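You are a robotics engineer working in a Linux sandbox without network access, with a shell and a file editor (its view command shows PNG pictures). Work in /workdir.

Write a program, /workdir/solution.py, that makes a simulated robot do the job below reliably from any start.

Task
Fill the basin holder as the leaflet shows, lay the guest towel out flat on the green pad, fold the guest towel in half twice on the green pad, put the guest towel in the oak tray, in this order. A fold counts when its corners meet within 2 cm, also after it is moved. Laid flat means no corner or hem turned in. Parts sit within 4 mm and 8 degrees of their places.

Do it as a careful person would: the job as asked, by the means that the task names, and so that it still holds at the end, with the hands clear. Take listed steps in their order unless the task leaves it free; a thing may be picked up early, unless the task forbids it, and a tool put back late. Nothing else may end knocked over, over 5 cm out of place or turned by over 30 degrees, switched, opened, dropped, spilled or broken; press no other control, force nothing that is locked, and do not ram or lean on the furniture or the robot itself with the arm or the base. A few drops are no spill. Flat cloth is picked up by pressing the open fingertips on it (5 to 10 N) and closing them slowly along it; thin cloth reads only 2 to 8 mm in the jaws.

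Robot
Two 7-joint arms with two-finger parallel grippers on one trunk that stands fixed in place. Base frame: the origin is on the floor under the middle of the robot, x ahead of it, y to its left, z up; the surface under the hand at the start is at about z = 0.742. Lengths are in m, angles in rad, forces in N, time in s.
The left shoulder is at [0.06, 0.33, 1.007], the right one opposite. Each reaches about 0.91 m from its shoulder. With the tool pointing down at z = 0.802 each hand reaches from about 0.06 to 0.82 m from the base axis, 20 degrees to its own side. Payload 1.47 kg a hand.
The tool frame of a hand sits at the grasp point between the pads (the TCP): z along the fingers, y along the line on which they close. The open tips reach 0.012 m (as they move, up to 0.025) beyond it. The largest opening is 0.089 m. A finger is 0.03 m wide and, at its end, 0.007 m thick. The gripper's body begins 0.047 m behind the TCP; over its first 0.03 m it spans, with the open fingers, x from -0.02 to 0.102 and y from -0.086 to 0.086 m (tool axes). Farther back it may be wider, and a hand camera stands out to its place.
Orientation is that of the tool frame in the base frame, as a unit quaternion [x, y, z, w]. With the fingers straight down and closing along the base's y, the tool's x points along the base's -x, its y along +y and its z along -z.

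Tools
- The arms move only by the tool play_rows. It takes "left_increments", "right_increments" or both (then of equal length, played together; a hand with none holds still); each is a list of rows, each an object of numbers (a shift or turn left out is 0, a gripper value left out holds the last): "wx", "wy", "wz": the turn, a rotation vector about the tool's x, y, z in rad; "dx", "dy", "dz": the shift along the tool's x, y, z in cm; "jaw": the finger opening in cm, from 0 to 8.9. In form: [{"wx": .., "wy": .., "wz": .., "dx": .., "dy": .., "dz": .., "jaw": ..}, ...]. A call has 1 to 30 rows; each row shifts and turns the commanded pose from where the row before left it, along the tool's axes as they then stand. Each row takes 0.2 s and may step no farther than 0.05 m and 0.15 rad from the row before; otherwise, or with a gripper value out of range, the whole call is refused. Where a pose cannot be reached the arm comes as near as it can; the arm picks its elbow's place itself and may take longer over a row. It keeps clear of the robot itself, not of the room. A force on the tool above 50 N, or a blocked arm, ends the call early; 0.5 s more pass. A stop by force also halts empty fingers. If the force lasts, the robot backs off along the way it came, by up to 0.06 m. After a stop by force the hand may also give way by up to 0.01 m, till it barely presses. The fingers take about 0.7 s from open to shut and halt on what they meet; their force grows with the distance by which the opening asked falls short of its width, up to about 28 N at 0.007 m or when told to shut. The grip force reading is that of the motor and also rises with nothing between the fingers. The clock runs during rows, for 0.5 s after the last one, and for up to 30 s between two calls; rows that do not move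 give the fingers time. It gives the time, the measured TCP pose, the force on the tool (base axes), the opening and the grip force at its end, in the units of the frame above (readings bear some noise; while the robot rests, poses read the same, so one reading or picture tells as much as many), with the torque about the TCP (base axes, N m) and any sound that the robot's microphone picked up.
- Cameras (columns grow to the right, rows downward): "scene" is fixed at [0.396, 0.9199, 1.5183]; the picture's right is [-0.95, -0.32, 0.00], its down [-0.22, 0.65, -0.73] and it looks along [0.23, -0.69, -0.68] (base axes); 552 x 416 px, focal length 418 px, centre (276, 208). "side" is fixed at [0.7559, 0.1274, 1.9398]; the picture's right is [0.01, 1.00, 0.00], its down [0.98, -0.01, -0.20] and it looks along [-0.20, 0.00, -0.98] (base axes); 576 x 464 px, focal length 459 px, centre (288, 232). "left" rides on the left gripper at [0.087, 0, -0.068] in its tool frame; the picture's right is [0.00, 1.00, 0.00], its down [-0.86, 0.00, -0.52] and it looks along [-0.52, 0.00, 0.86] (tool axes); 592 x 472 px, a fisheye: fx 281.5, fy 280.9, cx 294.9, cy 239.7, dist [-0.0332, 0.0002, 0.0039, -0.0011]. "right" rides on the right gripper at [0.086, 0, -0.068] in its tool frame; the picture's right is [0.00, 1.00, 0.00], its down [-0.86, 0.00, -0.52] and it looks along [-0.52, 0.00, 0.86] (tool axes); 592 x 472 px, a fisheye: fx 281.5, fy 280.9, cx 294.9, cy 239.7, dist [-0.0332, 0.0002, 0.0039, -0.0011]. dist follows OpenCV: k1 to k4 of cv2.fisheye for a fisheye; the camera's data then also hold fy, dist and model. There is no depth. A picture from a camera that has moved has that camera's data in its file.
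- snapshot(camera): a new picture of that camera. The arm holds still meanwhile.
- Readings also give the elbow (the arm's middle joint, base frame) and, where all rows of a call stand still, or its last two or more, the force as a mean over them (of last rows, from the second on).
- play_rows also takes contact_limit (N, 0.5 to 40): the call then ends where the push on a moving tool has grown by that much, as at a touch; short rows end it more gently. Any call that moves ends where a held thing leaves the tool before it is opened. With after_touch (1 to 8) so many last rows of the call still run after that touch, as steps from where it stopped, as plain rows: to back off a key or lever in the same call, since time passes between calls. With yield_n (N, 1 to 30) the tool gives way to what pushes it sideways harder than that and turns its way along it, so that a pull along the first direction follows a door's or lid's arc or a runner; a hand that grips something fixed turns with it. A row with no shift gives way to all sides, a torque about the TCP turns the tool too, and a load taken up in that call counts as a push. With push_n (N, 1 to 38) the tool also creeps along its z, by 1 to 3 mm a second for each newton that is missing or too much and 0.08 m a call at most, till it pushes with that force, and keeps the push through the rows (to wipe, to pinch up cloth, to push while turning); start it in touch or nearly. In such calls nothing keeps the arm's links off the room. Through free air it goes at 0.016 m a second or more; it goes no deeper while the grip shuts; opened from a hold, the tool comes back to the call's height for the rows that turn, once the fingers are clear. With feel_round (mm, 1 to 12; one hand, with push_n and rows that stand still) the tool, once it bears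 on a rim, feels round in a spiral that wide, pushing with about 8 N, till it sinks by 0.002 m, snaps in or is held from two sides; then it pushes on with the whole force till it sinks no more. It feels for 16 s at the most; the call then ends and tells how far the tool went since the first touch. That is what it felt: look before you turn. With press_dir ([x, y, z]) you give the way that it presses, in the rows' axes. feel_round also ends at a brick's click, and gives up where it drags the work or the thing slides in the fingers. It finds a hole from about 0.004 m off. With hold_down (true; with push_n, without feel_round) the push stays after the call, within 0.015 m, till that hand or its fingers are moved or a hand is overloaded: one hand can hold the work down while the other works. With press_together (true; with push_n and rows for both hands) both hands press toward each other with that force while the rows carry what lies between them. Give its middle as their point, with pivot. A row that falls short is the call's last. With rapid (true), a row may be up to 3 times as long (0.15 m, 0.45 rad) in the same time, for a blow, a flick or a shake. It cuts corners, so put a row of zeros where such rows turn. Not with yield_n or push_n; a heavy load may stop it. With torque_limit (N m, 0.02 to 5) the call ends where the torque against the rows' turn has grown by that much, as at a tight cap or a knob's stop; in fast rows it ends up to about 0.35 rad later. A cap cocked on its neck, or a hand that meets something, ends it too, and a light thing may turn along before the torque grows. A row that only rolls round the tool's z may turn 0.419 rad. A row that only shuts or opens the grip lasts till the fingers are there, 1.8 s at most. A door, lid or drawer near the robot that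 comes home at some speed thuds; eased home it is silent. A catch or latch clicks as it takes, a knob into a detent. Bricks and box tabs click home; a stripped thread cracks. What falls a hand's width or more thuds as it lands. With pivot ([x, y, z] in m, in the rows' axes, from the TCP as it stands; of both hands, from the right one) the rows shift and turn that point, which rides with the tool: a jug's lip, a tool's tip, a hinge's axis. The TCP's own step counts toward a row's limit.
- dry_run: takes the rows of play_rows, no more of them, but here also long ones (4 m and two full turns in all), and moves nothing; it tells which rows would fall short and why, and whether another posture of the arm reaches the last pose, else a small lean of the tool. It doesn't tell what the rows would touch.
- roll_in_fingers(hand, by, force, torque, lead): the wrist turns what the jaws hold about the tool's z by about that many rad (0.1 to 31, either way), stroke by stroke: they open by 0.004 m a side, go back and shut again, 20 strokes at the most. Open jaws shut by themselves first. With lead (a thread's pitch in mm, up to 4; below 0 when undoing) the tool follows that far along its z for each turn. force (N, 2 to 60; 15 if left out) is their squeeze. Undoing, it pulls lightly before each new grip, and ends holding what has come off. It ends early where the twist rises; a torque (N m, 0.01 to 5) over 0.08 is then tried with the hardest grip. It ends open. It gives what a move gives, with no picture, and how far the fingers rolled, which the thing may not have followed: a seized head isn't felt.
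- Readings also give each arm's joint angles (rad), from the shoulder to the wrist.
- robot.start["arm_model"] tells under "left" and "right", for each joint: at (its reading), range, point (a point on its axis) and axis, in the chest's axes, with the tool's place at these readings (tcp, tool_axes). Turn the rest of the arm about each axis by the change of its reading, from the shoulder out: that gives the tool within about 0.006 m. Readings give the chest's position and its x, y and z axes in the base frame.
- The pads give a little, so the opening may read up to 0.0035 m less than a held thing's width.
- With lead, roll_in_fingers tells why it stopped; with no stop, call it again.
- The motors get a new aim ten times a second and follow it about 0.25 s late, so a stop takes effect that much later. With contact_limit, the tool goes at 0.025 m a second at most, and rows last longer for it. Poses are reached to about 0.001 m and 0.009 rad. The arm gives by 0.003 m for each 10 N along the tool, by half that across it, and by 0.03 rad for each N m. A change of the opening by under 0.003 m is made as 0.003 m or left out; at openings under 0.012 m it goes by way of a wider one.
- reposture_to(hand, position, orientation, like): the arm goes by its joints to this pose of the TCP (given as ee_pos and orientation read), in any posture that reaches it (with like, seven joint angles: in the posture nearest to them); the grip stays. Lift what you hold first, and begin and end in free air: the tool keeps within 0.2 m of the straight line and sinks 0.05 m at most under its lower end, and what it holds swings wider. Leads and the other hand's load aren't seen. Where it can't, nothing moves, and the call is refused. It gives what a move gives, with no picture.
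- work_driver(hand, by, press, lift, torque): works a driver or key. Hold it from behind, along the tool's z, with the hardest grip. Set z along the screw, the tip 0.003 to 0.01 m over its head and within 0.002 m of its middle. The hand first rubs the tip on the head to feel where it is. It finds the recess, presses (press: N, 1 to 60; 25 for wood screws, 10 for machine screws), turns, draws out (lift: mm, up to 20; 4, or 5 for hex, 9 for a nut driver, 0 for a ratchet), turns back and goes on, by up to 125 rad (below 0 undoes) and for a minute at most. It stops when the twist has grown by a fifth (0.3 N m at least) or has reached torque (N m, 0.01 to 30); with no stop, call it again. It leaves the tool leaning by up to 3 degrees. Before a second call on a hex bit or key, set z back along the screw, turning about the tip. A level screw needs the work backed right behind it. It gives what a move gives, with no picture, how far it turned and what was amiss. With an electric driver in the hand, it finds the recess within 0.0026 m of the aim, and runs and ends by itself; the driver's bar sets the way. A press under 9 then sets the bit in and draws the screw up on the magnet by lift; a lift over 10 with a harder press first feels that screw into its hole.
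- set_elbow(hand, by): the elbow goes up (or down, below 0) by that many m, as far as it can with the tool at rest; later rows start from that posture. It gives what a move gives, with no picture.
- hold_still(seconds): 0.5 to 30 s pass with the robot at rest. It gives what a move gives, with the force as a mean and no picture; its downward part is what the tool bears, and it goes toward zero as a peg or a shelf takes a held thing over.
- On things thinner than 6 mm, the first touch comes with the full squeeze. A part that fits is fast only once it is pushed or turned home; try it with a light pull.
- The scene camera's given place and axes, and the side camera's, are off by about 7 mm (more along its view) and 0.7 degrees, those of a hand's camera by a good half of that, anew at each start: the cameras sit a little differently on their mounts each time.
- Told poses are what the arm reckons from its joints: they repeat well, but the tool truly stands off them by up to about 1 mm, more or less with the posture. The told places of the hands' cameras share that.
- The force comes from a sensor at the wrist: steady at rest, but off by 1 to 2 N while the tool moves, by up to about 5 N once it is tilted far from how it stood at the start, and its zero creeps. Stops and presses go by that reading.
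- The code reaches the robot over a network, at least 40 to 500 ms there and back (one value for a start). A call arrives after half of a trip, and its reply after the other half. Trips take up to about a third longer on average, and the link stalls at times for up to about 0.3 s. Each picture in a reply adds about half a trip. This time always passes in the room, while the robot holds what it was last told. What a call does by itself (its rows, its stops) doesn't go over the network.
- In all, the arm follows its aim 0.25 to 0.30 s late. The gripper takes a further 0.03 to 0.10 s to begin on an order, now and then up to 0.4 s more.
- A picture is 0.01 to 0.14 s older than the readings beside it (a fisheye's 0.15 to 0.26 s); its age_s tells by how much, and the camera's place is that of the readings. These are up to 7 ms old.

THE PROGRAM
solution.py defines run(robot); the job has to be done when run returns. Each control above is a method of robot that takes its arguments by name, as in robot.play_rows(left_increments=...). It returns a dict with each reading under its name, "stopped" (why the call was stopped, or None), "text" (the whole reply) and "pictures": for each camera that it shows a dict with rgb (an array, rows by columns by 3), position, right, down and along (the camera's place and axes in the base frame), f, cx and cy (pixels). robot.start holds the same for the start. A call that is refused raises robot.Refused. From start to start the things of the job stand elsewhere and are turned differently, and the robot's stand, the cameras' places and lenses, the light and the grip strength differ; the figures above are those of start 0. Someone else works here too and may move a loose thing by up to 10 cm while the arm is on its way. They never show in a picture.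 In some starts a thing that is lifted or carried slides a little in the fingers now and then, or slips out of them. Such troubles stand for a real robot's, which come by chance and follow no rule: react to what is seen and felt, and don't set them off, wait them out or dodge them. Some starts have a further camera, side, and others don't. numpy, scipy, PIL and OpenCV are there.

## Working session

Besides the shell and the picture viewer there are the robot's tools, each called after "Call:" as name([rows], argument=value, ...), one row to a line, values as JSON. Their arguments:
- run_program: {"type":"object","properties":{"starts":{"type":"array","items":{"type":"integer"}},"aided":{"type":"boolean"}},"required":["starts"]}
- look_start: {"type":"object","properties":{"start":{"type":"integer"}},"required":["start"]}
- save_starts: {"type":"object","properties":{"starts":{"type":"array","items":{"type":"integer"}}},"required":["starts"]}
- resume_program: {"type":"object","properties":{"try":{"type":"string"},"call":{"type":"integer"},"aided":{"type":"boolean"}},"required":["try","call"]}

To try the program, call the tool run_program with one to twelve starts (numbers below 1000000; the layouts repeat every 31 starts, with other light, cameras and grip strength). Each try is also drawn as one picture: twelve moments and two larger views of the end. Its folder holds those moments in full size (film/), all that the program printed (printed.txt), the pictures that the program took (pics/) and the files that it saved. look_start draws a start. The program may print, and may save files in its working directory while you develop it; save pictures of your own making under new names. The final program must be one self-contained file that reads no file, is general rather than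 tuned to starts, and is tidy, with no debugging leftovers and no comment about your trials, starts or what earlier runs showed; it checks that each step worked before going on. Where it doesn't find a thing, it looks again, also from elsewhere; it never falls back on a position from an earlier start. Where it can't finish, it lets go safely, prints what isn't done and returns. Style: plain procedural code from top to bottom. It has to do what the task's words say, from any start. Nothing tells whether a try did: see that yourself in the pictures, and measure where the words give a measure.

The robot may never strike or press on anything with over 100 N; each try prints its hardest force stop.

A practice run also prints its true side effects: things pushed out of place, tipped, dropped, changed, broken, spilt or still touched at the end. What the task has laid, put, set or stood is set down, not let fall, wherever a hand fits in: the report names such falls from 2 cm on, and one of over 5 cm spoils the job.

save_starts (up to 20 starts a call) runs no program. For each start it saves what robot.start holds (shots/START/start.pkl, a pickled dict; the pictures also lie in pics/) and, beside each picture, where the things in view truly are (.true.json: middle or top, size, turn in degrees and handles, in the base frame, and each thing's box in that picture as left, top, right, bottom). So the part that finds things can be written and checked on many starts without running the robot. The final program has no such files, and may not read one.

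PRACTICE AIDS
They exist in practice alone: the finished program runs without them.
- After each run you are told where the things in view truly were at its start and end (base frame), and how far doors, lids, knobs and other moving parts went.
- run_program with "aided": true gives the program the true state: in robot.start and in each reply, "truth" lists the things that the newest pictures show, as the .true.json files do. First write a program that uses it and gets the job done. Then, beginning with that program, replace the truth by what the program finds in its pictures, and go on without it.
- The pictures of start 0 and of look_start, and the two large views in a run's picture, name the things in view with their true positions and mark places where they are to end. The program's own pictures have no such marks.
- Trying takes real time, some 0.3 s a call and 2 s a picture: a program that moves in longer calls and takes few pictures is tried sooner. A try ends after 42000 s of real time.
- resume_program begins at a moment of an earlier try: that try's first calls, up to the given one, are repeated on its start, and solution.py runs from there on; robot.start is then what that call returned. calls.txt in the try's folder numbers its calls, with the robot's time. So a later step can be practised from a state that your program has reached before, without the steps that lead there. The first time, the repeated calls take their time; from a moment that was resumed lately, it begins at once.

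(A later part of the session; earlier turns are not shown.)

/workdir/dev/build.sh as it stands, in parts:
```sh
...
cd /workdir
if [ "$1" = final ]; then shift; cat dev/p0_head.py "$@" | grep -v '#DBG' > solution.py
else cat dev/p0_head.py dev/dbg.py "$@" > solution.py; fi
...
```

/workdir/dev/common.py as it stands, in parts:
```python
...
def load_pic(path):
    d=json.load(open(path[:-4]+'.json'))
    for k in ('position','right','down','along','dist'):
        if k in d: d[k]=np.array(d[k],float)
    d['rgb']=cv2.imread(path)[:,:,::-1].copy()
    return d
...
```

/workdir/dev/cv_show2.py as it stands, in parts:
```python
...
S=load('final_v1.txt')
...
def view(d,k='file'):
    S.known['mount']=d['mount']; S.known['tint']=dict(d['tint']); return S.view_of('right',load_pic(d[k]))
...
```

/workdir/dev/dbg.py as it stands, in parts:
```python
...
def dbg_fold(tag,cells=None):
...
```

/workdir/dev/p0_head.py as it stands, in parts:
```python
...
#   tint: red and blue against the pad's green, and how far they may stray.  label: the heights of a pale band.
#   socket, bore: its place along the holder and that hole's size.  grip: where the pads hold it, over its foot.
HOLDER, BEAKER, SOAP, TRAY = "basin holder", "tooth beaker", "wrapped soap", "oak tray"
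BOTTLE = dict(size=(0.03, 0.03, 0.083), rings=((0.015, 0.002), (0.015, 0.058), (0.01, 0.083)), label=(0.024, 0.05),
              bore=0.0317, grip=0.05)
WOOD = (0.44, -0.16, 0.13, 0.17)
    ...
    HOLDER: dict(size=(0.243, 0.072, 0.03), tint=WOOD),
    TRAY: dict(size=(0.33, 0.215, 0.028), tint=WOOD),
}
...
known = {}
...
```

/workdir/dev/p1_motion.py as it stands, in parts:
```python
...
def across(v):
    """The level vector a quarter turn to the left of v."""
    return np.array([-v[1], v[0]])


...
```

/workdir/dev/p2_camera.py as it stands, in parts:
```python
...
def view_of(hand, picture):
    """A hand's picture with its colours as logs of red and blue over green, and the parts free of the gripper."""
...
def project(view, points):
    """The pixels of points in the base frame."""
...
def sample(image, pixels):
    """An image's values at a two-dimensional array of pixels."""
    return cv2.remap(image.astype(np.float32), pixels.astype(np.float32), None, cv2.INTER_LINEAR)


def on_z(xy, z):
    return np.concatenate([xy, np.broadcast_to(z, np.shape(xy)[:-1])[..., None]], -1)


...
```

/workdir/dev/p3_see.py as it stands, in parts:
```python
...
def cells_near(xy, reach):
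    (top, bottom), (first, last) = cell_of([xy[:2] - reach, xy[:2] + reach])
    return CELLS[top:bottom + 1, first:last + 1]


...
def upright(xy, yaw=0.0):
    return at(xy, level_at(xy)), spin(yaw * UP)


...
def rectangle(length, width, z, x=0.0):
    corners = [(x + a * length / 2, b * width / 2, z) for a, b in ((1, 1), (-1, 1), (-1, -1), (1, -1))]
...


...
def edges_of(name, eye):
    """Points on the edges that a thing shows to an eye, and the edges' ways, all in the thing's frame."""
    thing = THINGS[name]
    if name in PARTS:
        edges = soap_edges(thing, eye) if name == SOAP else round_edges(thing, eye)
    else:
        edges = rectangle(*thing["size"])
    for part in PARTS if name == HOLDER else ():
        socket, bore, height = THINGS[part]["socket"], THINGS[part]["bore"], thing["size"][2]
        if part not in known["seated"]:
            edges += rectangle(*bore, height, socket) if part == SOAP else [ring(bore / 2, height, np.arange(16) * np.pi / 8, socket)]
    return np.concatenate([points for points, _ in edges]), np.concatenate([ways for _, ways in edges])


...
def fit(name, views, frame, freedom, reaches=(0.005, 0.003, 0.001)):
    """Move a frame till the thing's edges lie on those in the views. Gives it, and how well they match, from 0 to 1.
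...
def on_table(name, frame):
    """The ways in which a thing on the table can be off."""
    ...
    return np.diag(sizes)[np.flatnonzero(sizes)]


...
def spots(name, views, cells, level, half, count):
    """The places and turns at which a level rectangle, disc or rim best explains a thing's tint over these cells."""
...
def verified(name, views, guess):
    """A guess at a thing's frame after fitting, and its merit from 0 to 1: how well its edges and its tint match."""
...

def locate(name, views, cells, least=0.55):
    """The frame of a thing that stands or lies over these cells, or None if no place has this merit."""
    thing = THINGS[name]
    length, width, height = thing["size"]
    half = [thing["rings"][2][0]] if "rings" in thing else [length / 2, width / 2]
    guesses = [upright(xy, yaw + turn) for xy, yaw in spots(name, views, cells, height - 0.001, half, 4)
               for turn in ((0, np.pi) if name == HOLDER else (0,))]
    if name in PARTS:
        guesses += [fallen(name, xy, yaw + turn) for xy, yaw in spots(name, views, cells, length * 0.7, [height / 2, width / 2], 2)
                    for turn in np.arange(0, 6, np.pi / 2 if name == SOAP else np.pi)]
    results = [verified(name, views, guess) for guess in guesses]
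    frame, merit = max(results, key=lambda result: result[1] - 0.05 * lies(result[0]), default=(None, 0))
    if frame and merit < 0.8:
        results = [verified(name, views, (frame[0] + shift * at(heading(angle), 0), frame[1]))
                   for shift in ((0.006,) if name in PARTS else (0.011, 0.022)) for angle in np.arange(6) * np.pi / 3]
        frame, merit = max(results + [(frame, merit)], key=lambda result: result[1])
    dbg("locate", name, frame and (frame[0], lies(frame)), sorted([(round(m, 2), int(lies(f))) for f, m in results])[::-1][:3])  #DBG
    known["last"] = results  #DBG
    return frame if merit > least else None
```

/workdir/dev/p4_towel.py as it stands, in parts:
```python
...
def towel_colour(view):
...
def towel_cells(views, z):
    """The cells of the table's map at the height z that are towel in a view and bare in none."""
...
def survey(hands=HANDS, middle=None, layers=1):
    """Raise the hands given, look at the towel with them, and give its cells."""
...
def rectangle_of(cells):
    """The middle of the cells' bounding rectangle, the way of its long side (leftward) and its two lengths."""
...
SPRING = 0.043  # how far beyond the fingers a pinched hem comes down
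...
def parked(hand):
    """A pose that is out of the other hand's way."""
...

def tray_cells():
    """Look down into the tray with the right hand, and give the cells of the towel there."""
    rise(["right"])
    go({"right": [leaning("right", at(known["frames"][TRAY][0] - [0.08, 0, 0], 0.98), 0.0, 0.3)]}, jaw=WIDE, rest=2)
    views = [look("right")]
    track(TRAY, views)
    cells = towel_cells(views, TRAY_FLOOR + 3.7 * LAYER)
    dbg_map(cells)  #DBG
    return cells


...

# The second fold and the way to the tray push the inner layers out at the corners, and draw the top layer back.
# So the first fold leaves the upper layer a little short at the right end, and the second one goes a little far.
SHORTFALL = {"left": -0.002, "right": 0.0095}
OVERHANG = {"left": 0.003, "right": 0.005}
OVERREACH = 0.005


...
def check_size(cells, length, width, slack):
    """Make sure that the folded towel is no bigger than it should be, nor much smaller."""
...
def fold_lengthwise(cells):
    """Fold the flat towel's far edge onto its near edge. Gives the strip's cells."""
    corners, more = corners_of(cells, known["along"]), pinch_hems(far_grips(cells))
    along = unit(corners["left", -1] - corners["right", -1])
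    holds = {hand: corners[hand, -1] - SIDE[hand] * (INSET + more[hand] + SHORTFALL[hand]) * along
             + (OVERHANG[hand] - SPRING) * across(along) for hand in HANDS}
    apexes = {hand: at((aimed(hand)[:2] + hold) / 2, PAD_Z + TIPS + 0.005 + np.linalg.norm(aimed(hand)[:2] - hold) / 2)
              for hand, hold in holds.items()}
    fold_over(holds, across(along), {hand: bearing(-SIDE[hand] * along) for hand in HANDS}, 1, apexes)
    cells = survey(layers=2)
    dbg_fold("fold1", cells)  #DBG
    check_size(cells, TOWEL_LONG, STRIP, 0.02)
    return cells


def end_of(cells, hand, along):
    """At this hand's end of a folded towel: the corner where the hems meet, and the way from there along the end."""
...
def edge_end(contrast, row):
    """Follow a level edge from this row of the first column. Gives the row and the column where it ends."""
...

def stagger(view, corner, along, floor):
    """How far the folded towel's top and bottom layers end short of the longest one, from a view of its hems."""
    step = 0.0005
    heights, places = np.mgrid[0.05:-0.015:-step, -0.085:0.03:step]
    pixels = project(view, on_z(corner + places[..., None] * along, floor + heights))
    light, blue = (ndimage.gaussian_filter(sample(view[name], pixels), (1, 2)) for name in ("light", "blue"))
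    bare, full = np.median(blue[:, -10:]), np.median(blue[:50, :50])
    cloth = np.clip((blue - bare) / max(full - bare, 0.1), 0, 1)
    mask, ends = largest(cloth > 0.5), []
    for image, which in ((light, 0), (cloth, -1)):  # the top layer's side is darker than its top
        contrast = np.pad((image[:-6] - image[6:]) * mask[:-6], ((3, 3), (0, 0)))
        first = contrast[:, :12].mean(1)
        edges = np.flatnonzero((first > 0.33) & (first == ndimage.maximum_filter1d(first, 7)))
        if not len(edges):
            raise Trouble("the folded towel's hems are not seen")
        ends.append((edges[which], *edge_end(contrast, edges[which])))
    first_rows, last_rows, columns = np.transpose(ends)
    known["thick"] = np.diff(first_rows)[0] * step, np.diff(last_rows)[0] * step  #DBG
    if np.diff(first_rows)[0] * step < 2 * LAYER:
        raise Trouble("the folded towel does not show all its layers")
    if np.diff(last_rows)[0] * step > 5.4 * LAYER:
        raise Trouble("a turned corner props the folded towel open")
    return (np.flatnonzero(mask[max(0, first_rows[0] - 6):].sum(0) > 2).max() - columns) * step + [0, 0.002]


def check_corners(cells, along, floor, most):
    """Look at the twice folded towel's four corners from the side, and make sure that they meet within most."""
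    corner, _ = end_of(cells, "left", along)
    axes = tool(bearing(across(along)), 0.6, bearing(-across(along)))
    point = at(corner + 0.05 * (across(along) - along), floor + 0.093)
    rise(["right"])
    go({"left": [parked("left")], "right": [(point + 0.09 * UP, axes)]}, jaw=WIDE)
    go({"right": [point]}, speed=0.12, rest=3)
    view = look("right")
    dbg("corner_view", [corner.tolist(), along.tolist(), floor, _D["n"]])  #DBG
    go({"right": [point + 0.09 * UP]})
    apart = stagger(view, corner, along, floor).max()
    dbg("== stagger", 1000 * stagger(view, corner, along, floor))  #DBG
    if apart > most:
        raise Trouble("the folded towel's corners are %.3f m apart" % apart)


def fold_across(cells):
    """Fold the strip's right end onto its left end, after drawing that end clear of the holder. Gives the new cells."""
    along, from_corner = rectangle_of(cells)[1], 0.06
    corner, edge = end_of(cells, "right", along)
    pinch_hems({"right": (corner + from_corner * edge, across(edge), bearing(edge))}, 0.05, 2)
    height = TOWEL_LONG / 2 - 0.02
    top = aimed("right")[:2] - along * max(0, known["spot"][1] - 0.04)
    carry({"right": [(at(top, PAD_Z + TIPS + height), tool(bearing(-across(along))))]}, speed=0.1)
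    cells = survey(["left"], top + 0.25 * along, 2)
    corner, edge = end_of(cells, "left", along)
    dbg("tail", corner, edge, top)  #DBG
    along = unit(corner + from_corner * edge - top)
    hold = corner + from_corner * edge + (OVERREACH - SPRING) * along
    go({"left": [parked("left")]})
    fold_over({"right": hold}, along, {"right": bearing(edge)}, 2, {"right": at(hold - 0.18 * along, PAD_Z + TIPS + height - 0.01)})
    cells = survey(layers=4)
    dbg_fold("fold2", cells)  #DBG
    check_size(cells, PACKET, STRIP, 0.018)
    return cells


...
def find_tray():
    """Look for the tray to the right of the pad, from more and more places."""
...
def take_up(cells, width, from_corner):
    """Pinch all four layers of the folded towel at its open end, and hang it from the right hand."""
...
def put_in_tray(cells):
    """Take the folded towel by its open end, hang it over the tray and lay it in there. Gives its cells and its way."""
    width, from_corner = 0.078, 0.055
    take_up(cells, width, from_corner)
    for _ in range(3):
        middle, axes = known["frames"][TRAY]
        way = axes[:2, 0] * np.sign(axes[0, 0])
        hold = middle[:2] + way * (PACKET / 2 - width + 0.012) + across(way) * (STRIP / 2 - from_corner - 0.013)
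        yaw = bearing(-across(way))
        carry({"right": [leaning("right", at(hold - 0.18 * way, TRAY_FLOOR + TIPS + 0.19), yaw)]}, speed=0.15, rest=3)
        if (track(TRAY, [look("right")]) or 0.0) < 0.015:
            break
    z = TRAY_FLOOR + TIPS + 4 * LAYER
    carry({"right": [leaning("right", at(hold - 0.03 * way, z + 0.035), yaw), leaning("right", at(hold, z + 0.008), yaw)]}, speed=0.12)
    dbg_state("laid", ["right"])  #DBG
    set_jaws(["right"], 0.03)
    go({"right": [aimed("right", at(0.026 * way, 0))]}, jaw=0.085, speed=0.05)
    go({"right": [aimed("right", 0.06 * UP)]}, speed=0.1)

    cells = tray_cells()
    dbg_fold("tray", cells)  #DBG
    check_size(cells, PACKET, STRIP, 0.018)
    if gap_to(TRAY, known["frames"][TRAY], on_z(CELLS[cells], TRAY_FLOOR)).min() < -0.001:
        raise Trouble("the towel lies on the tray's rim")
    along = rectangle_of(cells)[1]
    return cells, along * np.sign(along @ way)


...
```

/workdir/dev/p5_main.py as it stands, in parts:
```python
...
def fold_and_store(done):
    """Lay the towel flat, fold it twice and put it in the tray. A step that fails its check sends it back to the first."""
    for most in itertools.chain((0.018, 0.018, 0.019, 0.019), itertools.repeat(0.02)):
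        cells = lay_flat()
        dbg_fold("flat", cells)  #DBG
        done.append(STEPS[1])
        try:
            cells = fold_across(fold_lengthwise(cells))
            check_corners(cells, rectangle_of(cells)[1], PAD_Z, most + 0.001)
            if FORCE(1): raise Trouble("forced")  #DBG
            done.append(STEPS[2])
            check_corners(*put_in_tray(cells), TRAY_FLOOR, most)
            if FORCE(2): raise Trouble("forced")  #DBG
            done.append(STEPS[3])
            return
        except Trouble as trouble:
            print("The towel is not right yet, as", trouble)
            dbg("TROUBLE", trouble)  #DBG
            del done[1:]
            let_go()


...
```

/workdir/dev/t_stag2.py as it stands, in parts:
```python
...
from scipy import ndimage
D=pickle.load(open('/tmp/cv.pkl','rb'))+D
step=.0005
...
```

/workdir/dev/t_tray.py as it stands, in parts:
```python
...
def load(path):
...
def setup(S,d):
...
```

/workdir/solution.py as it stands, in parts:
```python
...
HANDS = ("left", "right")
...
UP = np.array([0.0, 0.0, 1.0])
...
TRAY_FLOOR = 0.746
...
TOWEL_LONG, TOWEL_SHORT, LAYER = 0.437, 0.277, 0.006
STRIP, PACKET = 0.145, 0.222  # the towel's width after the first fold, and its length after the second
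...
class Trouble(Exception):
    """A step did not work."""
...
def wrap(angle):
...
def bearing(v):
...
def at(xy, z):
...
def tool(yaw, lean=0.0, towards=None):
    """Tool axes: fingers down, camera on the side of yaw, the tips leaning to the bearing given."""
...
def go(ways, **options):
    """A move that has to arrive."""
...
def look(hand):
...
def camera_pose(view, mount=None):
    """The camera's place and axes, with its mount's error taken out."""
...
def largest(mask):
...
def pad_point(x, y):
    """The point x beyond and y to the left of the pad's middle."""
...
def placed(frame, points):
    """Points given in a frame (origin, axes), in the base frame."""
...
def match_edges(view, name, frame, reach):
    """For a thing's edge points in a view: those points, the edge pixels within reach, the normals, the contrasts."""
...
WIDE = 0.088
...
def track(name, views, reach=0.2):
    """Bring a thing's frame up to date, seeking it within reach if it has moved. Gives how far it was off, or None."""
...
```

View /tmp/m.png

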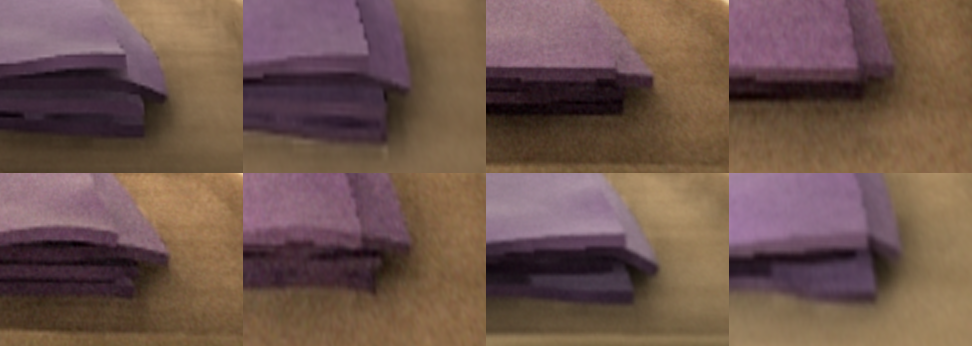

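```bash
cd /workdir/dev; cat > t_high2.py <<'E'
from t_stag2 import *
def ledge(view,corner,along,floor):
    inward,places=np.mgrid[0.008:0.024:step,-0.05:0.03:step]
    pixels=S.project(view,S.on_z(corner+places[...,None]*along-inward[...,None]*S.across(along),floor+3.7*S.LAYER))
    light,blue=(ndimage.gaussian_filter(S.sample(view[name],pixels),(3,1)) for name in("light","blue"))
    ends=np.argmax(blue<(np.median(blue[:,:30])+np.median(blue[:,-10:]))/2,axis=1)
    shade=np.mean([np.interp(end-np.arange(66),np.arange(len(row)),row) for row,end in zip(light,ends)],axis=0)
    rise=shade[10:]-shade[4:-6]
    return (7+np.argmax(rise))*step,rise.max()
for d in D:
    al=d['along']; T=d['T'][np.argsort(d['T'][:,2])]; u=1000*T[:,:2]@al; w=1000*T[:,:2]@S.across(al); j=np.argmax(u)
    if not d.get('high') and w[3]-w[j]<5: continue
    out=f"{d['run'][-3:]} {'tray' if d['floor']>.745 else 'pad '} L{j+1} top true({u[j]-u[3]:3.0f},{w[3]-w[j]:3.0f})"
    for key in('file','high','top'):
        if d.get(key):
            a,b=ledge(view(d,key),d['corner'],al,d['floor']); out+=f" | {key} {1000*a:4.1f} {b:.2f}"
    print(out)
E
python3 t_high2.py
```

```text
t32 tray L2 top true( 16,  6) | file 18.5 0.03
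t36 pad  L3 top true( 30,  8) | file 28.0 0.05
t36 pad  L2 top true(  9,  5) | file 16.0 0.03
t39 tray L3 top true( 13,  8) | file 17.0 0.04
t40 tray L2 top true( 11,  6) | file 26.5 0.02
t44 tray L3 top true( 10,  7) | file 12.5 0.01
t61 tray L2 top true(  8, 15) | file  4.5 0.02
t74 pad  L2 top true(  6,  9) | file  8.5 0.02
t74 tray L3 top true( 13, 15) | file  9.5 0.03
t38 pad  L3 top true(  1, -4) | file  3.5 0.02 | high 30.5 0.02
t38 tray L3 top true(  7,  3) | file  3.5 0.08 | high  5.5 0.27
t38 pad  L3 top true(  1, -7) | file 25.0 0.02 | high  6.0 0.02
t38 tray L3 top true(  7, -3) | file  7.5 0.06 | high  7.5 0.17
t43 pad  L3 top true(  2, -4) | file  5.0 0.02 | high  3.5 0.02
t43 pad  L2 top true(  5, -1) | file 10.0 0.02 | high  5.5 0.07
t43 tray L2 top true( 14,  6) | file 12.0 0.04 | high 14.5 0.32
t50 pad  L3 top true(  4,  1) | file  5.0 0.02 | high 31.0 0.02
t50 tray L3 top true( 14,  7) | file 20.0 0.04 | high 12.5 0.23
t50 pad  L2 top true(  8,  4) | file  7.5 0.09 | high  9.5 0.05
t50 tray L3 top true( 18,  7) | file 14.0 0.04 | high 17.0 0.25
t55 pad  L3 top true(  4, -5) | file 18.0 0.02 | high  4.5 0.04
t55 tray L3 top true( 12,  3) | file  8.0 0.06 | high 11.0 0.28
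t63 pad  L2 top true(  2, -7) | file  7.5 0.01 | high  4.5 0.04
t63 tray L3 top true( 11, -1) | file 10.5 0.03 | high  9.5 0.17
t63 pad  L3 top true(  8, -3) | file  5.0 0.02 | high 22.0 0.01
t63 tray L3 top true( 19,  3) | file 27.0 0.02 | high 16.5 0.10
t67 pad  L3 top true(  4, -6) | file 25.5 0.02 | high  4.0 0.06
t67 tray L3 top true(  9, -0) | file 29.0 0.04 | high  5.0 0.12
t71 pad  L3 top true(  2, -7) | file 10.0 0.02 | high  3.5 0.02
t71 tray L3 top true( 11, -0) | file 20.5 0.02 | high  9.0 0.15
t75 pad  L3 top true(  5,  1) | file  6.5 0.01 | high  4.5 0.07
t75 pad  L2 top true(  7,  3) | file  3.5 0.03 | high  5.5 0.03
t75 tray L2 top true( 12,  8) | file  7.0 0.05 | high 10.5 0.17
t82 pad  L2 top true(  3,-10) | file  8.0 0.01 | high 18.0 0.02
t82 pad  L3 top true( 13,  2) | file 20.0 0.02 | high 27.0 0.02
t85 pad  L3 top true(  4, -6) | file  4.0 0.01 | high 31.0 0.03
t85 tray L3 top true(  9, -1) | file  6.5 0.03 | high  7.0 0.19
t88 pad  L3 top true(  6, -3) | file  5.0 0.04 | high  6.0 0.03
t88 tray L3 top true( 10,  3) | file  6.5 0.03 | high  6.5 0.17
t88 pad  L3 top true(  5, -5) | file  5.5 0.03 | high  5.5 0.08
t88 tray L3 top true( 12,  1) | file  9.0 0.07 | high 11.0 0.22
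t92 pad  L3 top true(  4, -4) | file  6.0 0.02 | high 25.5 0.02
t92 tray L3 top true(  9,  1) | file 17.0 0.02 | high  6.5 0.19
321 tray L3 top true( 15, 12) | file 10.0 0.11 | top 10.5 0.11
337 tray L3 top true( 10,  7) | file 17.5 0.03 | top  7.0 0.15
312 tray L3 top true( 13,  8) | file 18.5 0.03 | top  9.0 0.14
333 tray L3 top true( 19, 10) | file 14.5 0.11 | top 14.0 0.12
315 tray L3 top true(  6, 15) | file 12.0 0.02 | top  3.5 0.09
319 tray L3 top true( 18,  6) | file 12.5 0.10 | top 13.5 0.16
317 tray L3 top true( 15, 10) | file 13.5 0.04 | top 10.0 0.11
322 tray L3 top true( 17,  7) | file 18.5 0.05 | top 10.5 0.14
334 tray L3 top true( 15,  5) | file 12.5 0.04 | top 12.0 0.14
```

```bash
cd /workdir/dev; cp p4_towel.py old5_p4_towel.txt; cp p3_see.py old5_p3_see.txt; cp p5_main.py old5_p5_main.txt; cat b.sh; grep -n "def rise" -A22 p3_holder.py; cat > t_rim.py <<'E'
from t_tray import *
S=load('final_v1.txt'); ims=[]
for d in ['027_start330','027_start311']:
    R=setup(S,'../runs/'+d); v=S.view_of('right',load_pic(R[1]))
    c={'027_start330':(.638,-.34),'027_start311':(.638,-.39)}[d]
    X,Y=np.mgrid[-.19:.19:.0006,-.13:.13:.0006]
    im=cv2.remap(v['rgb'],S.project(v,S.on_z(np.stack([X+c[0],Y+c[1]],-1),.768)).astype('f4'),None,cv2.INTER_CUBIC)
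    g=im[250:380,:,1].mean(0); gr=np.gradient(g); pk=[i for i in range(1,len(g)-1) if abs(gr[i])>1.5 and abs(gr[i])>=abs(gr[i-1]) and abs(gr[i])>abs(gr[i+1])]
    print(d,'y',[(round(1000*Y[0,i],1),round(gr[i],1)) for i in pk], v['position'][:2]-c)
    g=im[:,150:280,1].mean(1); gr=np.gradient(g); pk=[i for i in range(1,len(g)-1) if abs(gr[i])>1.5 and abs(gr[i])>=abs(gr[i-1]) and abs(gr[i])>abs(gr[i+1])]
    print(d,'x',[(round(1000*X[i,0],1),round(gr[i],1)) for i in pk])
E
python3 t_rim.py | sed 's/np.float[0-9]*//g'
```

```text
#!/bin/bash
# b.sh final | b.sh "python expr in stage and pad (x,y in mm) that says whether to force one redo"
cd /workdir; P="dev/p1_motion.py dev/p2_camera.py dev/p3_see.py dev/p3_holder.py dev/p4_towel.py dev/p5_main.py"
if [ "$1" = final ]; then dev/build.sh final $P; else cat > dev/var.py <<V
PATIENCE=${2:-1000}
def FORCE(stage):
    x,y=np.round(known['pad'][:2]*20).astype(int).tolist()
    if _D.get('forced') or _D.get('flats',0)>1 or not (${1:-False}): return False
    _D['forced']=True; return True
V
dev/build.sh $P dev/var.py; fi
112:def rise(hands):
113-    """Lift empty hands above all parts and bring their elbows up."""
114-    sunk = [hand for hand in hands if abs(known["reply"][hand + "_joint angles"][2]) > 0.7]
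115-    tops = {hand: hover(*known["aim"][hand], 0.05 * (hand in sunk)) for hand in hands}
116-    low = {hand: [top] for hand, top in tops.items() if top[0][2] > aimed(hand)[2] + 0.003}
117-    if low:
118-        move(low, speed=0.12)
119-    for hand in sunk:
120-        if inverse(hand, *known["aim"][hand]) is not None:
121-            reposture(hand, *known["aim"][hand])
122-
123-
124-def side_views(turn=0):
125-    """Look over the table's left side from three places, other ones at each turn."""
126-    views = []
127-    for x, y, yaw, lean in ((0.62, 0.24, 0.0, 0.45), (0.53, 0.47, 0.0, 0.45), (0.45, 0.38, -1.2, 0.2)):
128-        rise(["left"])
129-        point = np.array([x, y, 1.06]) + 0.05 * at(heading(2.0 * turn) * (turn > 0), 0)
130-        go({"left": [(point, tool(yaw + 0.5 * np.sin(2.0 * turn), lean))]}, jaw=WIDE, rest=2)
131-        views.append(look("left"))
132-    return views
133-
134-
027_start330 y [((-107.8), (-2.3)), ((-106.0), (2.9)), ((-102.4), (-7.1)), ((-97.0), (-1.9)), ((-93.4), (3.2)), ((-91.0), (2.9)), ((80.6), (-1.7)), ((90.8), (-9.0)), ((96.8), (3.7)), ((101.6), (17.2)), ((105.2), (-2.9)), ((107.0), (8.7)), ((122.6), (2.0)), ((125.6), (-20.6)), ((127.4), (3.9))] [0.0102 0.0282]
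027_start330 x [((-189.4), (4.4)), ((-164.8), (-6.9)), ((-160.6), (-13.4)), ((-152.2), (-2.4)), ((-148.0), (2.8)), ((-144.4), (8.1)), ((-141.4), (6.0)), ((-137.2), (1.6)), ((143.0), (2.5)), ((146.6), (-3.8)), ((152.0), (2.4)), ((158.0), (5.4)), ((161.6), (-4.5)), ((163.4), (6.0)), ((165.8), (2.9)), ((174.8), (1.6)), ((183.8), (-36.3)), ((186.8), (-10.6))]
027_start311 y [((-107.2), (-3.0)), ((-104.8), (2.1)), ((-101.8), (-6.5)), ((-92.8), (3.0)), ((91.4), (-9.0)), ((98.0), (3.0)), ((102.8), (16.3)), ((105.8), (-2.7)), ((107.6), (7.5)), ((124.4), (1.7)), ((126.8), (-17.9))] [0.0074 0.0301]
027_start311 x [((-166.6), (-6.7)), ((-163.0), (-13.6)), ((-154.0), (-1.8)), ((-149.8), (2.8)), ((-145.6), (7.6)), ((-137.2), (1.8)), ((144.8), (-3.4)), ((147.8), (-2.1)), ((152.6), (1.9)), ((156.8), (5.6)), ((159.8), (-4.1)), ((162.8), (4.9)), ((189.2), (-31.6))]
```

```bash
cd /workdir/dev; python3 - <<'E'
import re
p='p3_see.py'; s=open(p).read()
s=s.replace('''    else:
        edges = rectangle(*thing["size"])
''','''    else:
        edges = rectangle(*thing.get("mouth", thing["size"]))
''')
s=s.replace('''    guesses = [upright(xy, yaw + turn) for xy, yaw in spots(name, views, cells, height - 0.001, half, 4)
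''','''    count = 1 if name == TRAY else 4  # the tray's edges also match when it is shifted lengthwise, but its colour does not
    guesses = [upright(xy, yaw + turn) for xy, yaw in spots(name, views, cells, height - 0.001, half, count)
''')
open(p,'w').write(s)
p='p0_head.py'; s=open(p).read()
s=s.replace('TRAY: dict(size=(0.33, 0.215, 0.028), tint=WOOD),','TRAY: dict(size=(0.33, 0.215, 0.028), tint=WOOD, mouth=(0.32, 0.205, 0.028)),')
s=s.replace('''#   socket, bore: its place along the holder and that hole's size.  grip: where the pads hold it, over its foot.
''','''#   socket, bore: its place along the holder and that hole's size.  grip: where the pads hold it, over its foot.
#   mouth: the inner edge of the tray's rim, which shows more sharply than the outer one.
''')
open(p,'w').write(s)
E
./b.sh final; cat > t_tray2.py <<'E'
from t_tray import *
for path in sys.argv[1:2]:
  S=load(path)
  for d in sorted(glob.glob('../runs/02[67]_start*')):
    R=setup(S,d); V=[S.view_of('right',load_pic(f)) for f in R[:2]]
    cells=S.cells_near(S.pad_point(0,-.42),.36)
    true=np.round((S.known['pad'][:2]-[.028,0])*20)/20+[.028-.04,-.39]
    f=S.locate(S.TRAY,V,cells); out=f"{d[-3:]} "
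    if f is None: print(out,'NONE'); continue
    out+=f"{np.rint(1000*(f[0][:2]-true))} {np.degrees(S.wrap(2*S.bearing(f[1][:,0]))/2):4.1f} m{S.verified(S.TRAY,V,f)[1]:.2f}"
    for name,k in(('carry',-3),('in',-2)):
        S.known['frames'][S.TRAY]=f; v=S.view_of('right',load_pic(R[k]))
        g,m=S.fit(S.TRAY,[v],f,S.on_table(S.TRAY,f),(.003,.002,.001)); r=S.track(S.TRAY,[v])
        out+=f" | {name} m{m:.2f} {None if r is None else np.rint(1000*(S.known['frames'][S.TRAY][0][:2]-true))}"
        S.known['frames'][S.TRAY]=f[0]+[.05,-.04,0],f[1]; r=S.track(S.TRAY,[v])
        out+=f" moved {None if r is None else np.rint(1000*(S.known['frames'][S.TRAY][0][:2]-true))}"
    print(out,flush=True)
E
time python3 t_tray2.py ../solution.py
```

```text
1890 solution.py
310 [-1.  1.] -0.2 m0.89 | carry m0.66 [-1.  1.] moved [3. 1.] | in m0.96 [-1.  1.] moved [15.  1.]
312 [-1.  0.] -0.1 m0.97 | carry m0.78 [4. 1.] moved [4. 1.] | in m0.99 [-1.  0.] moved [15.  0.]
314 [-1. -1.]  0.1 m0.92 | carry m0.74 [ 2. -0.] moved None | in m0.90 [-0. -0.] moved [15. -0.]
316 [-0. -0.] -0.0 m0.86 | carry m0.68 [ 1. -1.] moved [ 5. -1.] | in m0.89 [ 0. -1.] moved [16. -1.]
320 [-1. -0.] -0.1 m0.95 | carry m0.73 [3. 0.] moved [4. 0.] | in m0.98 [-1. -0.] moved [15. -0.]
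321 [-1.  0.] -0.2 m0.96 | carry m0.70 [-1.  2.] moved None | in m0.97 [-2.  0.] moved [14.  0.]
324 [-0.  1.]  0.1 m0.95 | carry m0.63 [2. 1.] moved [5. 1.] | in m0.98 [0. 1.] moved [16.  1.]
325 [-2.  1.] -0.2 m0.94 | carry m0.69 [-1.  2.] moved [4. 2.] | in m0.97 [-2.  1.] moved [14.  1.]
327 [-1.  1.]  0.3 m0.86 | carry m0.81 [2. 3.] moved [6. 3.] | in m0.93 [-0.  2.] moved [14.  2.]
332 [ 0. -0.]  0.1 m0.96 | carry m0.72 [4. 1.] moved [5. 1.] | in m0.97 [ 0. -0.] moved [17. -0.]
337 [-0.  1.] -0.0 m0.95 | carry m0.75 [4. 2.] moved [4. 2.] | in m0.95 [-1.  1.] moved [-1.  1.]
338 [-0.  0.]  0.0 m0.88 | carry m0.72 [0. 1.] moved None | in m0.96 [0. 0.] moved [16.  0.]
311 [-3.  0.] -0.3 m0.98 | carry m0.69 [-2.  0.] moved [2. 0.] | in m0.98 [-3.  0.] moved [13.  0.]
313 [-1. -1.]  0.1 m0.98 | carry m0.69 [-0. -1.] moved [ 4. -1.] | in m0.95 [-0. -1.] moved [15. -1.]
315 [-1. -0.] -0.1 m0.94 | carry m0.79 [3. 0.] moved [4. 0.] | in m0.93 [-0. -0.] moved [16. -0.]
317 [2. 0.]  0.1 m0.95 | carry m0.68 [3. 2.] moved [6. 2.] | in m0.99 [ 2. -0.] moved [12. -0.]
319 [-2.  0.] -0.1 m0.95 | carry m0.69 [-1.  0.] moved [3. 0.] | in m0.98 [-1.  1.] moved [14.  0.]
322 [-1.  0.] -0.1 m0.97 | carry m0.74 [2. 1.] moved None | in m0.97 [-1.  0.] moved [14.  0.]
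323 [-0.  0.] -0.1 m0.90 | carry m0.80 [4. 1.] moved [4. 1.] | in m0.95 [-0.  0.] moved [15.  0.]
330 [-1. -1.] -0.1 m0.90 | carry m0.98 [-2.  8.] moved [ 48. -16.] | in m0.97 [-3.  0.] moved [-3.  0.]
333 [-1.  1.]  0.1 m0.96 | carry m0.49 None moved None | in m0.92 [0. 5.] moved [-0.  5.]
334 [-1.  0.] -0.2 m0.95 | carry m0.78 [3. 1.] moved None | in m0.99 [-1.  0.] moved [15.  0.]
336 [ 1. -1.]  0.0 m0.85 | carry m0.74 [5. 1.] moved None | in m0.96 [ 0. -1.] moved [18. -1.]
340 [-0. -1.]  0.1 m0.95 | carry m0.77 [4. 0.] moved None | in m0.96 [-0. -1.] moved [16. -1.]
real	1m23.831s
user	1m32.560s
sys	0m1.815s
```

```bash
cd /workdir/dev; cat > t_tray3.py <<'E'
from t_tray import *
S=load('../solution.py'); ims=[]
for n in (333,324):
    d=glob.glob(f'../runs/02[67]_start{n}')[0]
    R=setup(S,d); V=[S.view_of('right',load_pic(f)) for f in R[:2]]
    f=S.locate(S.TRAY,V,S.cells_near(S.pad_point(0,-.42),.36)); S.known['frames'][S.TRAY]=f
    v=S.view_of('right',load_pic(R[-3])); im=v['rgb'].astype('u1')[...,::-1].copy()
    local,found,normals,con=S.match_edges(v,S.TRAY,f,.003)
    for p in S.project(v,S.placed(f,local)): cv2.circle(im,tuple(np.rint(p).astype(int)),1,(0,0,255),-1)
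    for p in found: cv2.circle(im,tuple(np.rint(p).astype(int)),1,(0,255,0),-1)
    ims.append(im); print(v['position'],len(found),np.median(con))
cv2.imwrite('/tmp/m.png',np.hstack(ims))
E
python3 t_tray3.py
```

```text
[ 0.501  -0.5248  1.0301] 146 0.099114925
[ 0.4584 -0.4719  1.029 ] 146 0.07944889
```

View /tmp/m.png

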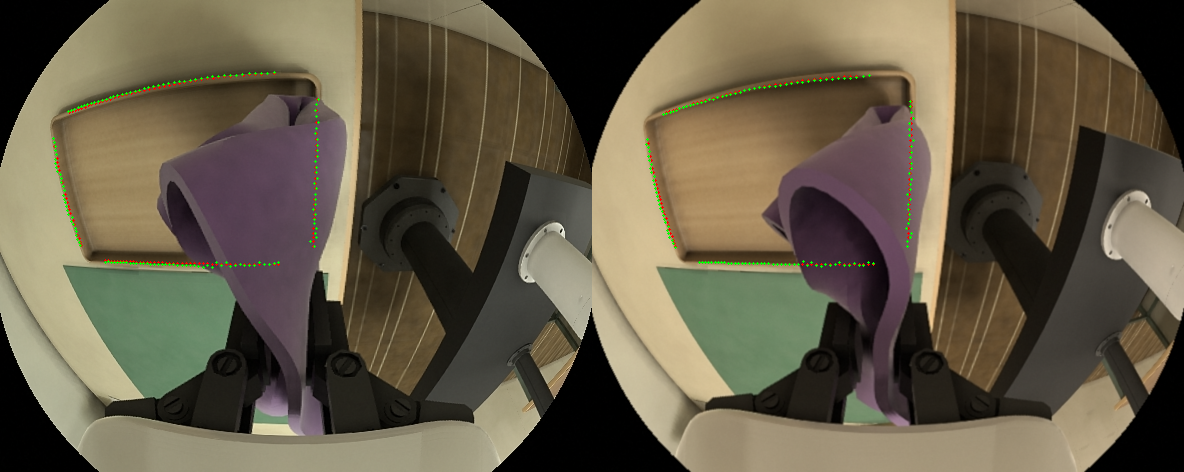

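```bash
cd /workdir/dev; python3 - <<'E'
p='p4_towel.py'; s=open(p).read()
def rep(a,b):
    global s
    assert s.count(a)==1,(s.count(a),a)
    s=s.replace(a,b)

# ---- tray
rep('''def tray_cells():
''','''def track_tray(view):
    """As track, for the tray in a view where the towel may hide a part of it."""
    return track(TRAY, [dict(view, free=view["free"] & ~ndimage.binary_dilation(towel_colour(view), iterations=3))])


def tray_cells():
''')
rep('''    views = [look("right")]
    track(TRAY, views)
    cells = towel_cells(views, TRAY_FLOOR + 3.7 * LAYER)
''','''    view = look("right")
    track_tray(view)
    cells = towel_cells([view], TRAY_FLOOR + 3.7 * LAYER)
''')
rep('''    width, from_corner = 0.078, 0.055
    take_up(''','''    width, from_corner = 0.078, 0.055
    find_tray()
    take_up(''')
rep('''        if (track(TRAY, [look("right")]) or 0.0) < 0.015:
            break
    z = TRAY_FLOOR''','''        moved = track_tray(look("right"))
        if moved is not None and moved < 0.015:
            break
    else:
        raise Trouble("the tray is not where it was")
    z = TRAY_FLOOR''')

# ---- folds
rep('''# The second fold and the way to the tray push the inner layers out at the corners, and draw the top layer back.
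# So the first fold leaves the upper layer a little short at the right end, and the second one goes a little far.
SHORTFALL = {"left": -0.002, "right": 0.0095}
OVERHANG = {"left": 0.003, "right": 0.005}
OVERREACH = 0.005
''','''# The second fold and the way to the tray push the inner layers out at the open end and in from the hems, and shift
# the top layer the other way. So the first fold leaves the upper layer a little short at the right end and a little
# over the hems, and the second one goes a little far and keeps a little back from the hems.
SHORTFALL = {"left": -0.0055, "right": 0.01}
OVERHANG = {"left": 0.0055, "right": 0.0075}
OVERREACH, SETBACK = 0.005, 0.0025
''')
rep('''    """Fold the flat towel's far edge onto its near edge. Gives the strip's cells."""
''','''    """Fold the flat towel's far edge onto its near edge.

    Gives the strip's cells, and how much farther its upper layer stands over the lower one at the right end than at the left."""
''')
rep('''    cells = survey(layers=2)
    dbg_fold("fold1", cells)  #DBG
    check_size(cells, TOWEL_LONG, STRIP, 0.02)
    return cells
''','''    strip = survey(layers=2)
    dbg_fold("fold1", strip)  #DBG
    check_size(strip, TOWEL_LONG, STRIP, 0.02)
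    left, right = ((end_of(strip, hand, rectangle_of(strip)[1])[0] - end_of(cells, hand, along)[0]) @ across(along) for hand in HANDS)
    return strip, right - left
''')
rep('def fold_across(cells):','def fold_across(cells, skew):')
rep('''    hold = corner + from_corner * edge + (OVERREACH - SPRING) * along
''','''    hold = corner + (from_corner + SETBACK - skew) * edge + (OVERREACH - SPRING) * along
''')

# ---- corner check
a=s.index('def stagger('); b=s.index('def fold_across(')
s=s[:a]+'''def ledge(view, corner, along, floor):
    """How far lower layers stand out beyond the top one, where a view from above shows them shaded by it; else 0."""
    inward, places = np.mgrid[0.008:0.024:FINE, -0.05:0.03:FINE]
    pixels = project(view, on_z(corner + places[..., None] * along - inward[..., None] * across(along), floor + 3.7 * LAYER))
    light, blue = (ndimage.gaussian_filter(sample(view[name], pixels), (3, 1)) for name in ("light", "blue"))
    ends = np.argmax(blue < (np.median(blue[:, :30]) + np.median(blue[:, -10:])) / 2, axis=1)
    shade = np.mean([np.interp(end - np.arange(4, 66), np.arange(len(row)), row) for row, end in zip(light, ends)], axis=0)
    steps = shade[6:] - shade[:-6]
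    return (10 + np.argmax(steps)) * FINE * (steps.max() > 0.09)


def stagger(low, high, corner, along, floor):
    """How far apart the folded towel's corners lie, from a low and a high view of its hems."""
    heights, places = np.mgrid[0.05:-0.015:-FINE, -0.085:0.03:FINE]
    pixels = project(low, on_z(corner + places[..., None] * along, floor + heights))
    light, blue = (ndimage.gaussian_filter(sample(low[name], pixels), (1, 2)) for name in ("light", "blue"))
    bare, full = np.median(blue[:, -10:]), np.median(blue[:50, :50])
    cloth = np.clip((blue - bare) / max(full - bare, 0.1), 0, 1)
    mask, ends = largest(cloth > 0.5), []
    for image, which in ((light, 0), (cloth, -1)):  # the top layer's side is darker than its top
        contrast = np.pad((image[:-6] - image[6:]) * mask[:-6], ((3, 3), (0, 0)))
        first = contrast[:, :12].mean(1)
        edges = np.flatnonzero((first > 0.33) & (first == ndimage.maximum_filter1d(first, 7)))
        if not len(edges):
            raise Trouble("the folded towel's hems are not seen")
        ends.append((edges[which], *edge_end(contrast, edges[which])))
    (top_first, top_row, top_end), (bottom_first, bottom_row, bottom_end) = FINE * np.array(ends)
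    if bottom_first - top_first < 2 * LAYER:
        raise Trouble("the folded towel does not show all its layers")
    if bottom_row - top_row > 5.4 * LAYER:
        raise Trouble("a turned corner props the folded towel open")
    mask[:max(0, ends[0][0] - 6)] = False
    column = np.flatnonzero(mask.sum(0) > 2).max()
    tip_row, tip_end = FINE * np.flatnonzero(mask[:, column]).mean(), FINE * column

    # The longest layer is an inner one. A corner that stands back from the hems appears higher than it is.
    eye = camera_pose(low)[0] - at(corner, floor + 2 * LAYER)
    slant = eye[:2] @ across(along) / eye[2]
    top = max(tip_end - top_end, ledge(high, corner, along, floor)), max(0, LAYER - (tip_row - top_row)) * slant
    bottom = tip_end - bottom_end + 0.001, max(0, bottom_row - tip_row - 2.1 * LAYER) * slant
    between = top[0] - bottom[0], (bottom_row - top_row - 3.5 * LAYER) * slant * 0.75
    known["parts"] = top, bottom, between  #DBG
    return np.linalg.norm([top, bottom, between], axis=1).max()


def check_corners(cells, along, floor, most):
    """Look at the twice folded towel's four corners from the side, and make sure that they meet within most."""
    corner, _ = end_of(cells, "left", along)
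    axes = tool(bearing(across(along)), 0.6, bearing(-across(along)))
    point = at(corner + 0.05 * (across(along) - along), floor + 0.093)
    rise(["right"])
    go({"left": [parked("left")], "right": [(point + 0.09 * UP, axes)]}, jaw=WIDE)
    views = []
    for stop in (point, point + 0.09 * UP):
        go({"right": [stop]}, speed=0.12, rest=3)
        views.append(look("right"))
    apart = stagger(*views, corner, along, floor)
    dbg("== stagger", 1000 * np.array(known["parts"]).ravel())  #DBG
    if apart > most:
        raise Trouble("the folded towel's corners are %.3f m apart" % apart)


'''+s[b:]
rep('''OVERREACH, SETBACK = 0.005, 0.0025
''','''OVERREACH, SETBACK = 0.005, 0.0025
FINE = 0.0005  # the grid on which the folded towel's corners are measured
''')
open(p,'w').write(s)
p='p5_main.py'; s=open(p).read()
rep('fold_across(fold_lengthwise(cells))','fold_across(*fold_lengthwise(cells))')
open(p,'w').write(s)
E
./b.sh final; cat > t_stag3.py <<'E'
import cv_show2,pickle,sys
from cv_show2 import *
import t_tray,re,types
src=open('../solution.py').read().replace('    return np.linalg.norm([top, bottom, between]','    known["parts"]=top,bottom,between\n    return np.linalg.norm([top, bottom, between]')
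S=types.ModuleType('S'); exec(src,S.__dict__); cv_show2.S=S
out=[]
for d in pickle.load(open('/tmp/cv.pkl','rb'))+D:
    al=d['along']; T=d['T']; M=1000*np.linalg.norm(T[:,None,:2]-T[None,:,:2],axis=-1).max()
    lo=view(d); hi=view(d,'high' if d.get('high') else 'top' if d.get('top') else 'file')
    try: e=1000*S.stagger(lo,hi,d['corner'],al,d['floor']); p=np.rint(1000*np.array(S.known['parts'])).astype(int).tolist()
    except S.Trouble as t: e,p=99,str(t)[-15:]
    out.append((M,e,f"{d['run'][1:3]}/{d['run'][-3:]} {'tray' if d['floor']>.745 else 'pad '} {'H' if d.get('high') else 'T' if d.get('top') else '-'} true {M:4.1f} est {e:4.1f} {p}"))
for M,e,l in sorted(out):
    if M>16.5 or e>16.5: print(l)
E=np.array([e-M for M,e,l in out if M<24 and e<99 and ' - ' not in l]); print(len(E),E.mean(),E.std(),E.min(),E.max())
E
python3 t_stag3.py
```

```text
1925 solution.py
27/315 tray T true 15.8 est 18.6 [[2, 18], [4, 6], [-2, -12]]
25/t88 pad  H true 16.1 est 17.5 [[7, 0], [18, 0], [-10, 3]]
27/334 tray T true 16.2 est 17.2 [[14, 11], [10, 0], [4, -11]]
25/t38 pad  H true 16.4 est 17.2 [[4, 0], [11, 3], [-7, 16]]
24/t86 pad  - true 16.6 est 15.1 [[6, 0], [13, 7], [-7, 8]]
24/t40 tray - true 16.6 est 14.5 [[9, 0], [14, 0], [-6, 1]]
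25/t88 pad  H true 16.8 est 18.0 [[7, 0], [17, 6], [-10, 7]]
24/t74 pad  - true 17.0 est 14.8 [[5, 2], [14, 3], [-10, -3]]
25/t71 pad  H true 17.0 est 11.5 [[4, 0], [11, 0], [-7, -1]]
24/t44 tray - true 17.0 est 17.5 [[18, 0], [6, 0], [11, -6]]
25/t50 pad  H true 17.3 est 16.5 [[7, 0], [16, 0], [-10, 0]]
25/t63 pad  H true 17.8 est 13.8 [[5, 0], [13, 0], [-8, 11]]
27/317 tray T true 17.8 est 14.4 [[12, 9], [6, 0], [5, -10]]
27/322 tray T true 17.9 est 15.2 [[12, 9], [7, 12], [5, -1]]
25/t43 pad  H true 17.9 est 12.3 [[6, 0], [12, 1], [-6, 11]]
24/t39 pad  - true 18.0 est 13.2 [[5, 0], [13, 2], [-8, -1]]
25/t63 pad  H true 18.2 est 17.0 [[9, 0], [17, 0], [-8, -1]]
25/t92 pad  H true 18.4 est 15.0 [[5, 0], [15, 0], [-10, 1]]
25/t75 pad  H true 19.0 est 11.5 [[6, 0], [11, 0], [-5, 4]]
27/311 tray T true 19.1 est 15.7 [[14, 0], [10, 12], [4, 8]]
26/321 tray T true 19.2 est 15.2 [[12, 9], [4, 3], [8, -8]]
27/319 tray T true 19.3 est 16.0 [[16, 0], [10, 0], [6, 0]]
25/t63 tray H true 19.4 est 18.0 [[18, 0], [13, 0], [5, -1]]
25/t50 tray H true 19.7 est 18.5 [[18, 0], [12, 0], [7, -1]]
24/t74 tray - true 19.8 est 11.1 [[0, 10], [9, 5], [-9, -7]]
24/t36 pad  - true 20.1 est 16.5 [[7, 0], [16, 0], [-9, -6]]
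25/t82 pad  H true 21.0 est 21.5 [[13, 0], [22, 0], [-9, -1]]
24/t61 pad  - true 21.1 est 22.0 [[22, 0], [0, 0], [22, 5]]
27/333 tray T true 21.5 est 17.7 [[16, 8], [8, 6], [8, -5]]
24/t44 pad  - true 23.2 est 18.5 [[14, 0], [19, 0], [-4, 0]]
25/t82 pad  H true 24.0 est 22.0 [[8, 0], [22, 0], [-14, 13]]
24/t61 pad  - true 24.5 est 25.5 [[23, 0], [1, 0], [22, 12]]
24/t61 tray - true 26.1 est 27.5 [[27, 0], [1, 0], [26, 7]]
24/t32 pad  - true 27.0 est 24.5 [[14, 0], [25, 0], [-11, -6]]
24/t32 pad  - true 27.0 est 23.0 [[20, 0], [23, 0], [-4, -3]]
25/t85 pad  H true 27.1 est 99.0 lded towel open
24/t32 pad  - true 28.8 est 26.5 [[19, 0], [27, 0], [-8, -6]]
24/t32 pad  - true 29.0 est 24.5 [[16, 0], [25, 0], [-9, 0]]
24/t32 tray - true 30.8 est 27.5 [[13, 0], [27, 0], [-14, -1]]
24/t40 pad  - true 31.0 est 32.0 [[32, 0], [11, 3], [21, 11]]
25/t88 tray H true 31.0 est 30.0 [[8, 0], [30, 0], [-22, -10]]
24/t36 pad  - true 31.0 est 28.0 [[28, 0], [4, 2], [24, 1]]
24/t57 pad  - true 31.1 est 23.5 [[16, 0], [23, 0], [-8, -2]]
24/t40 tray - true 36.2 est 33.5 [[34, 0], [12, 6], [22, 7]]
24/t36 tray - true 39.4 est 31.5 [[32, 0], [1, 0], [30, -3]]
24/t44 tray - true 83.1 est 99.0  all its layers
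24/t61 tray - true 211.9 est 99.0  all its layers
54 -1.4078472781450502 2.138211159731469 -7.526297590440439 2.7884945335772606
```

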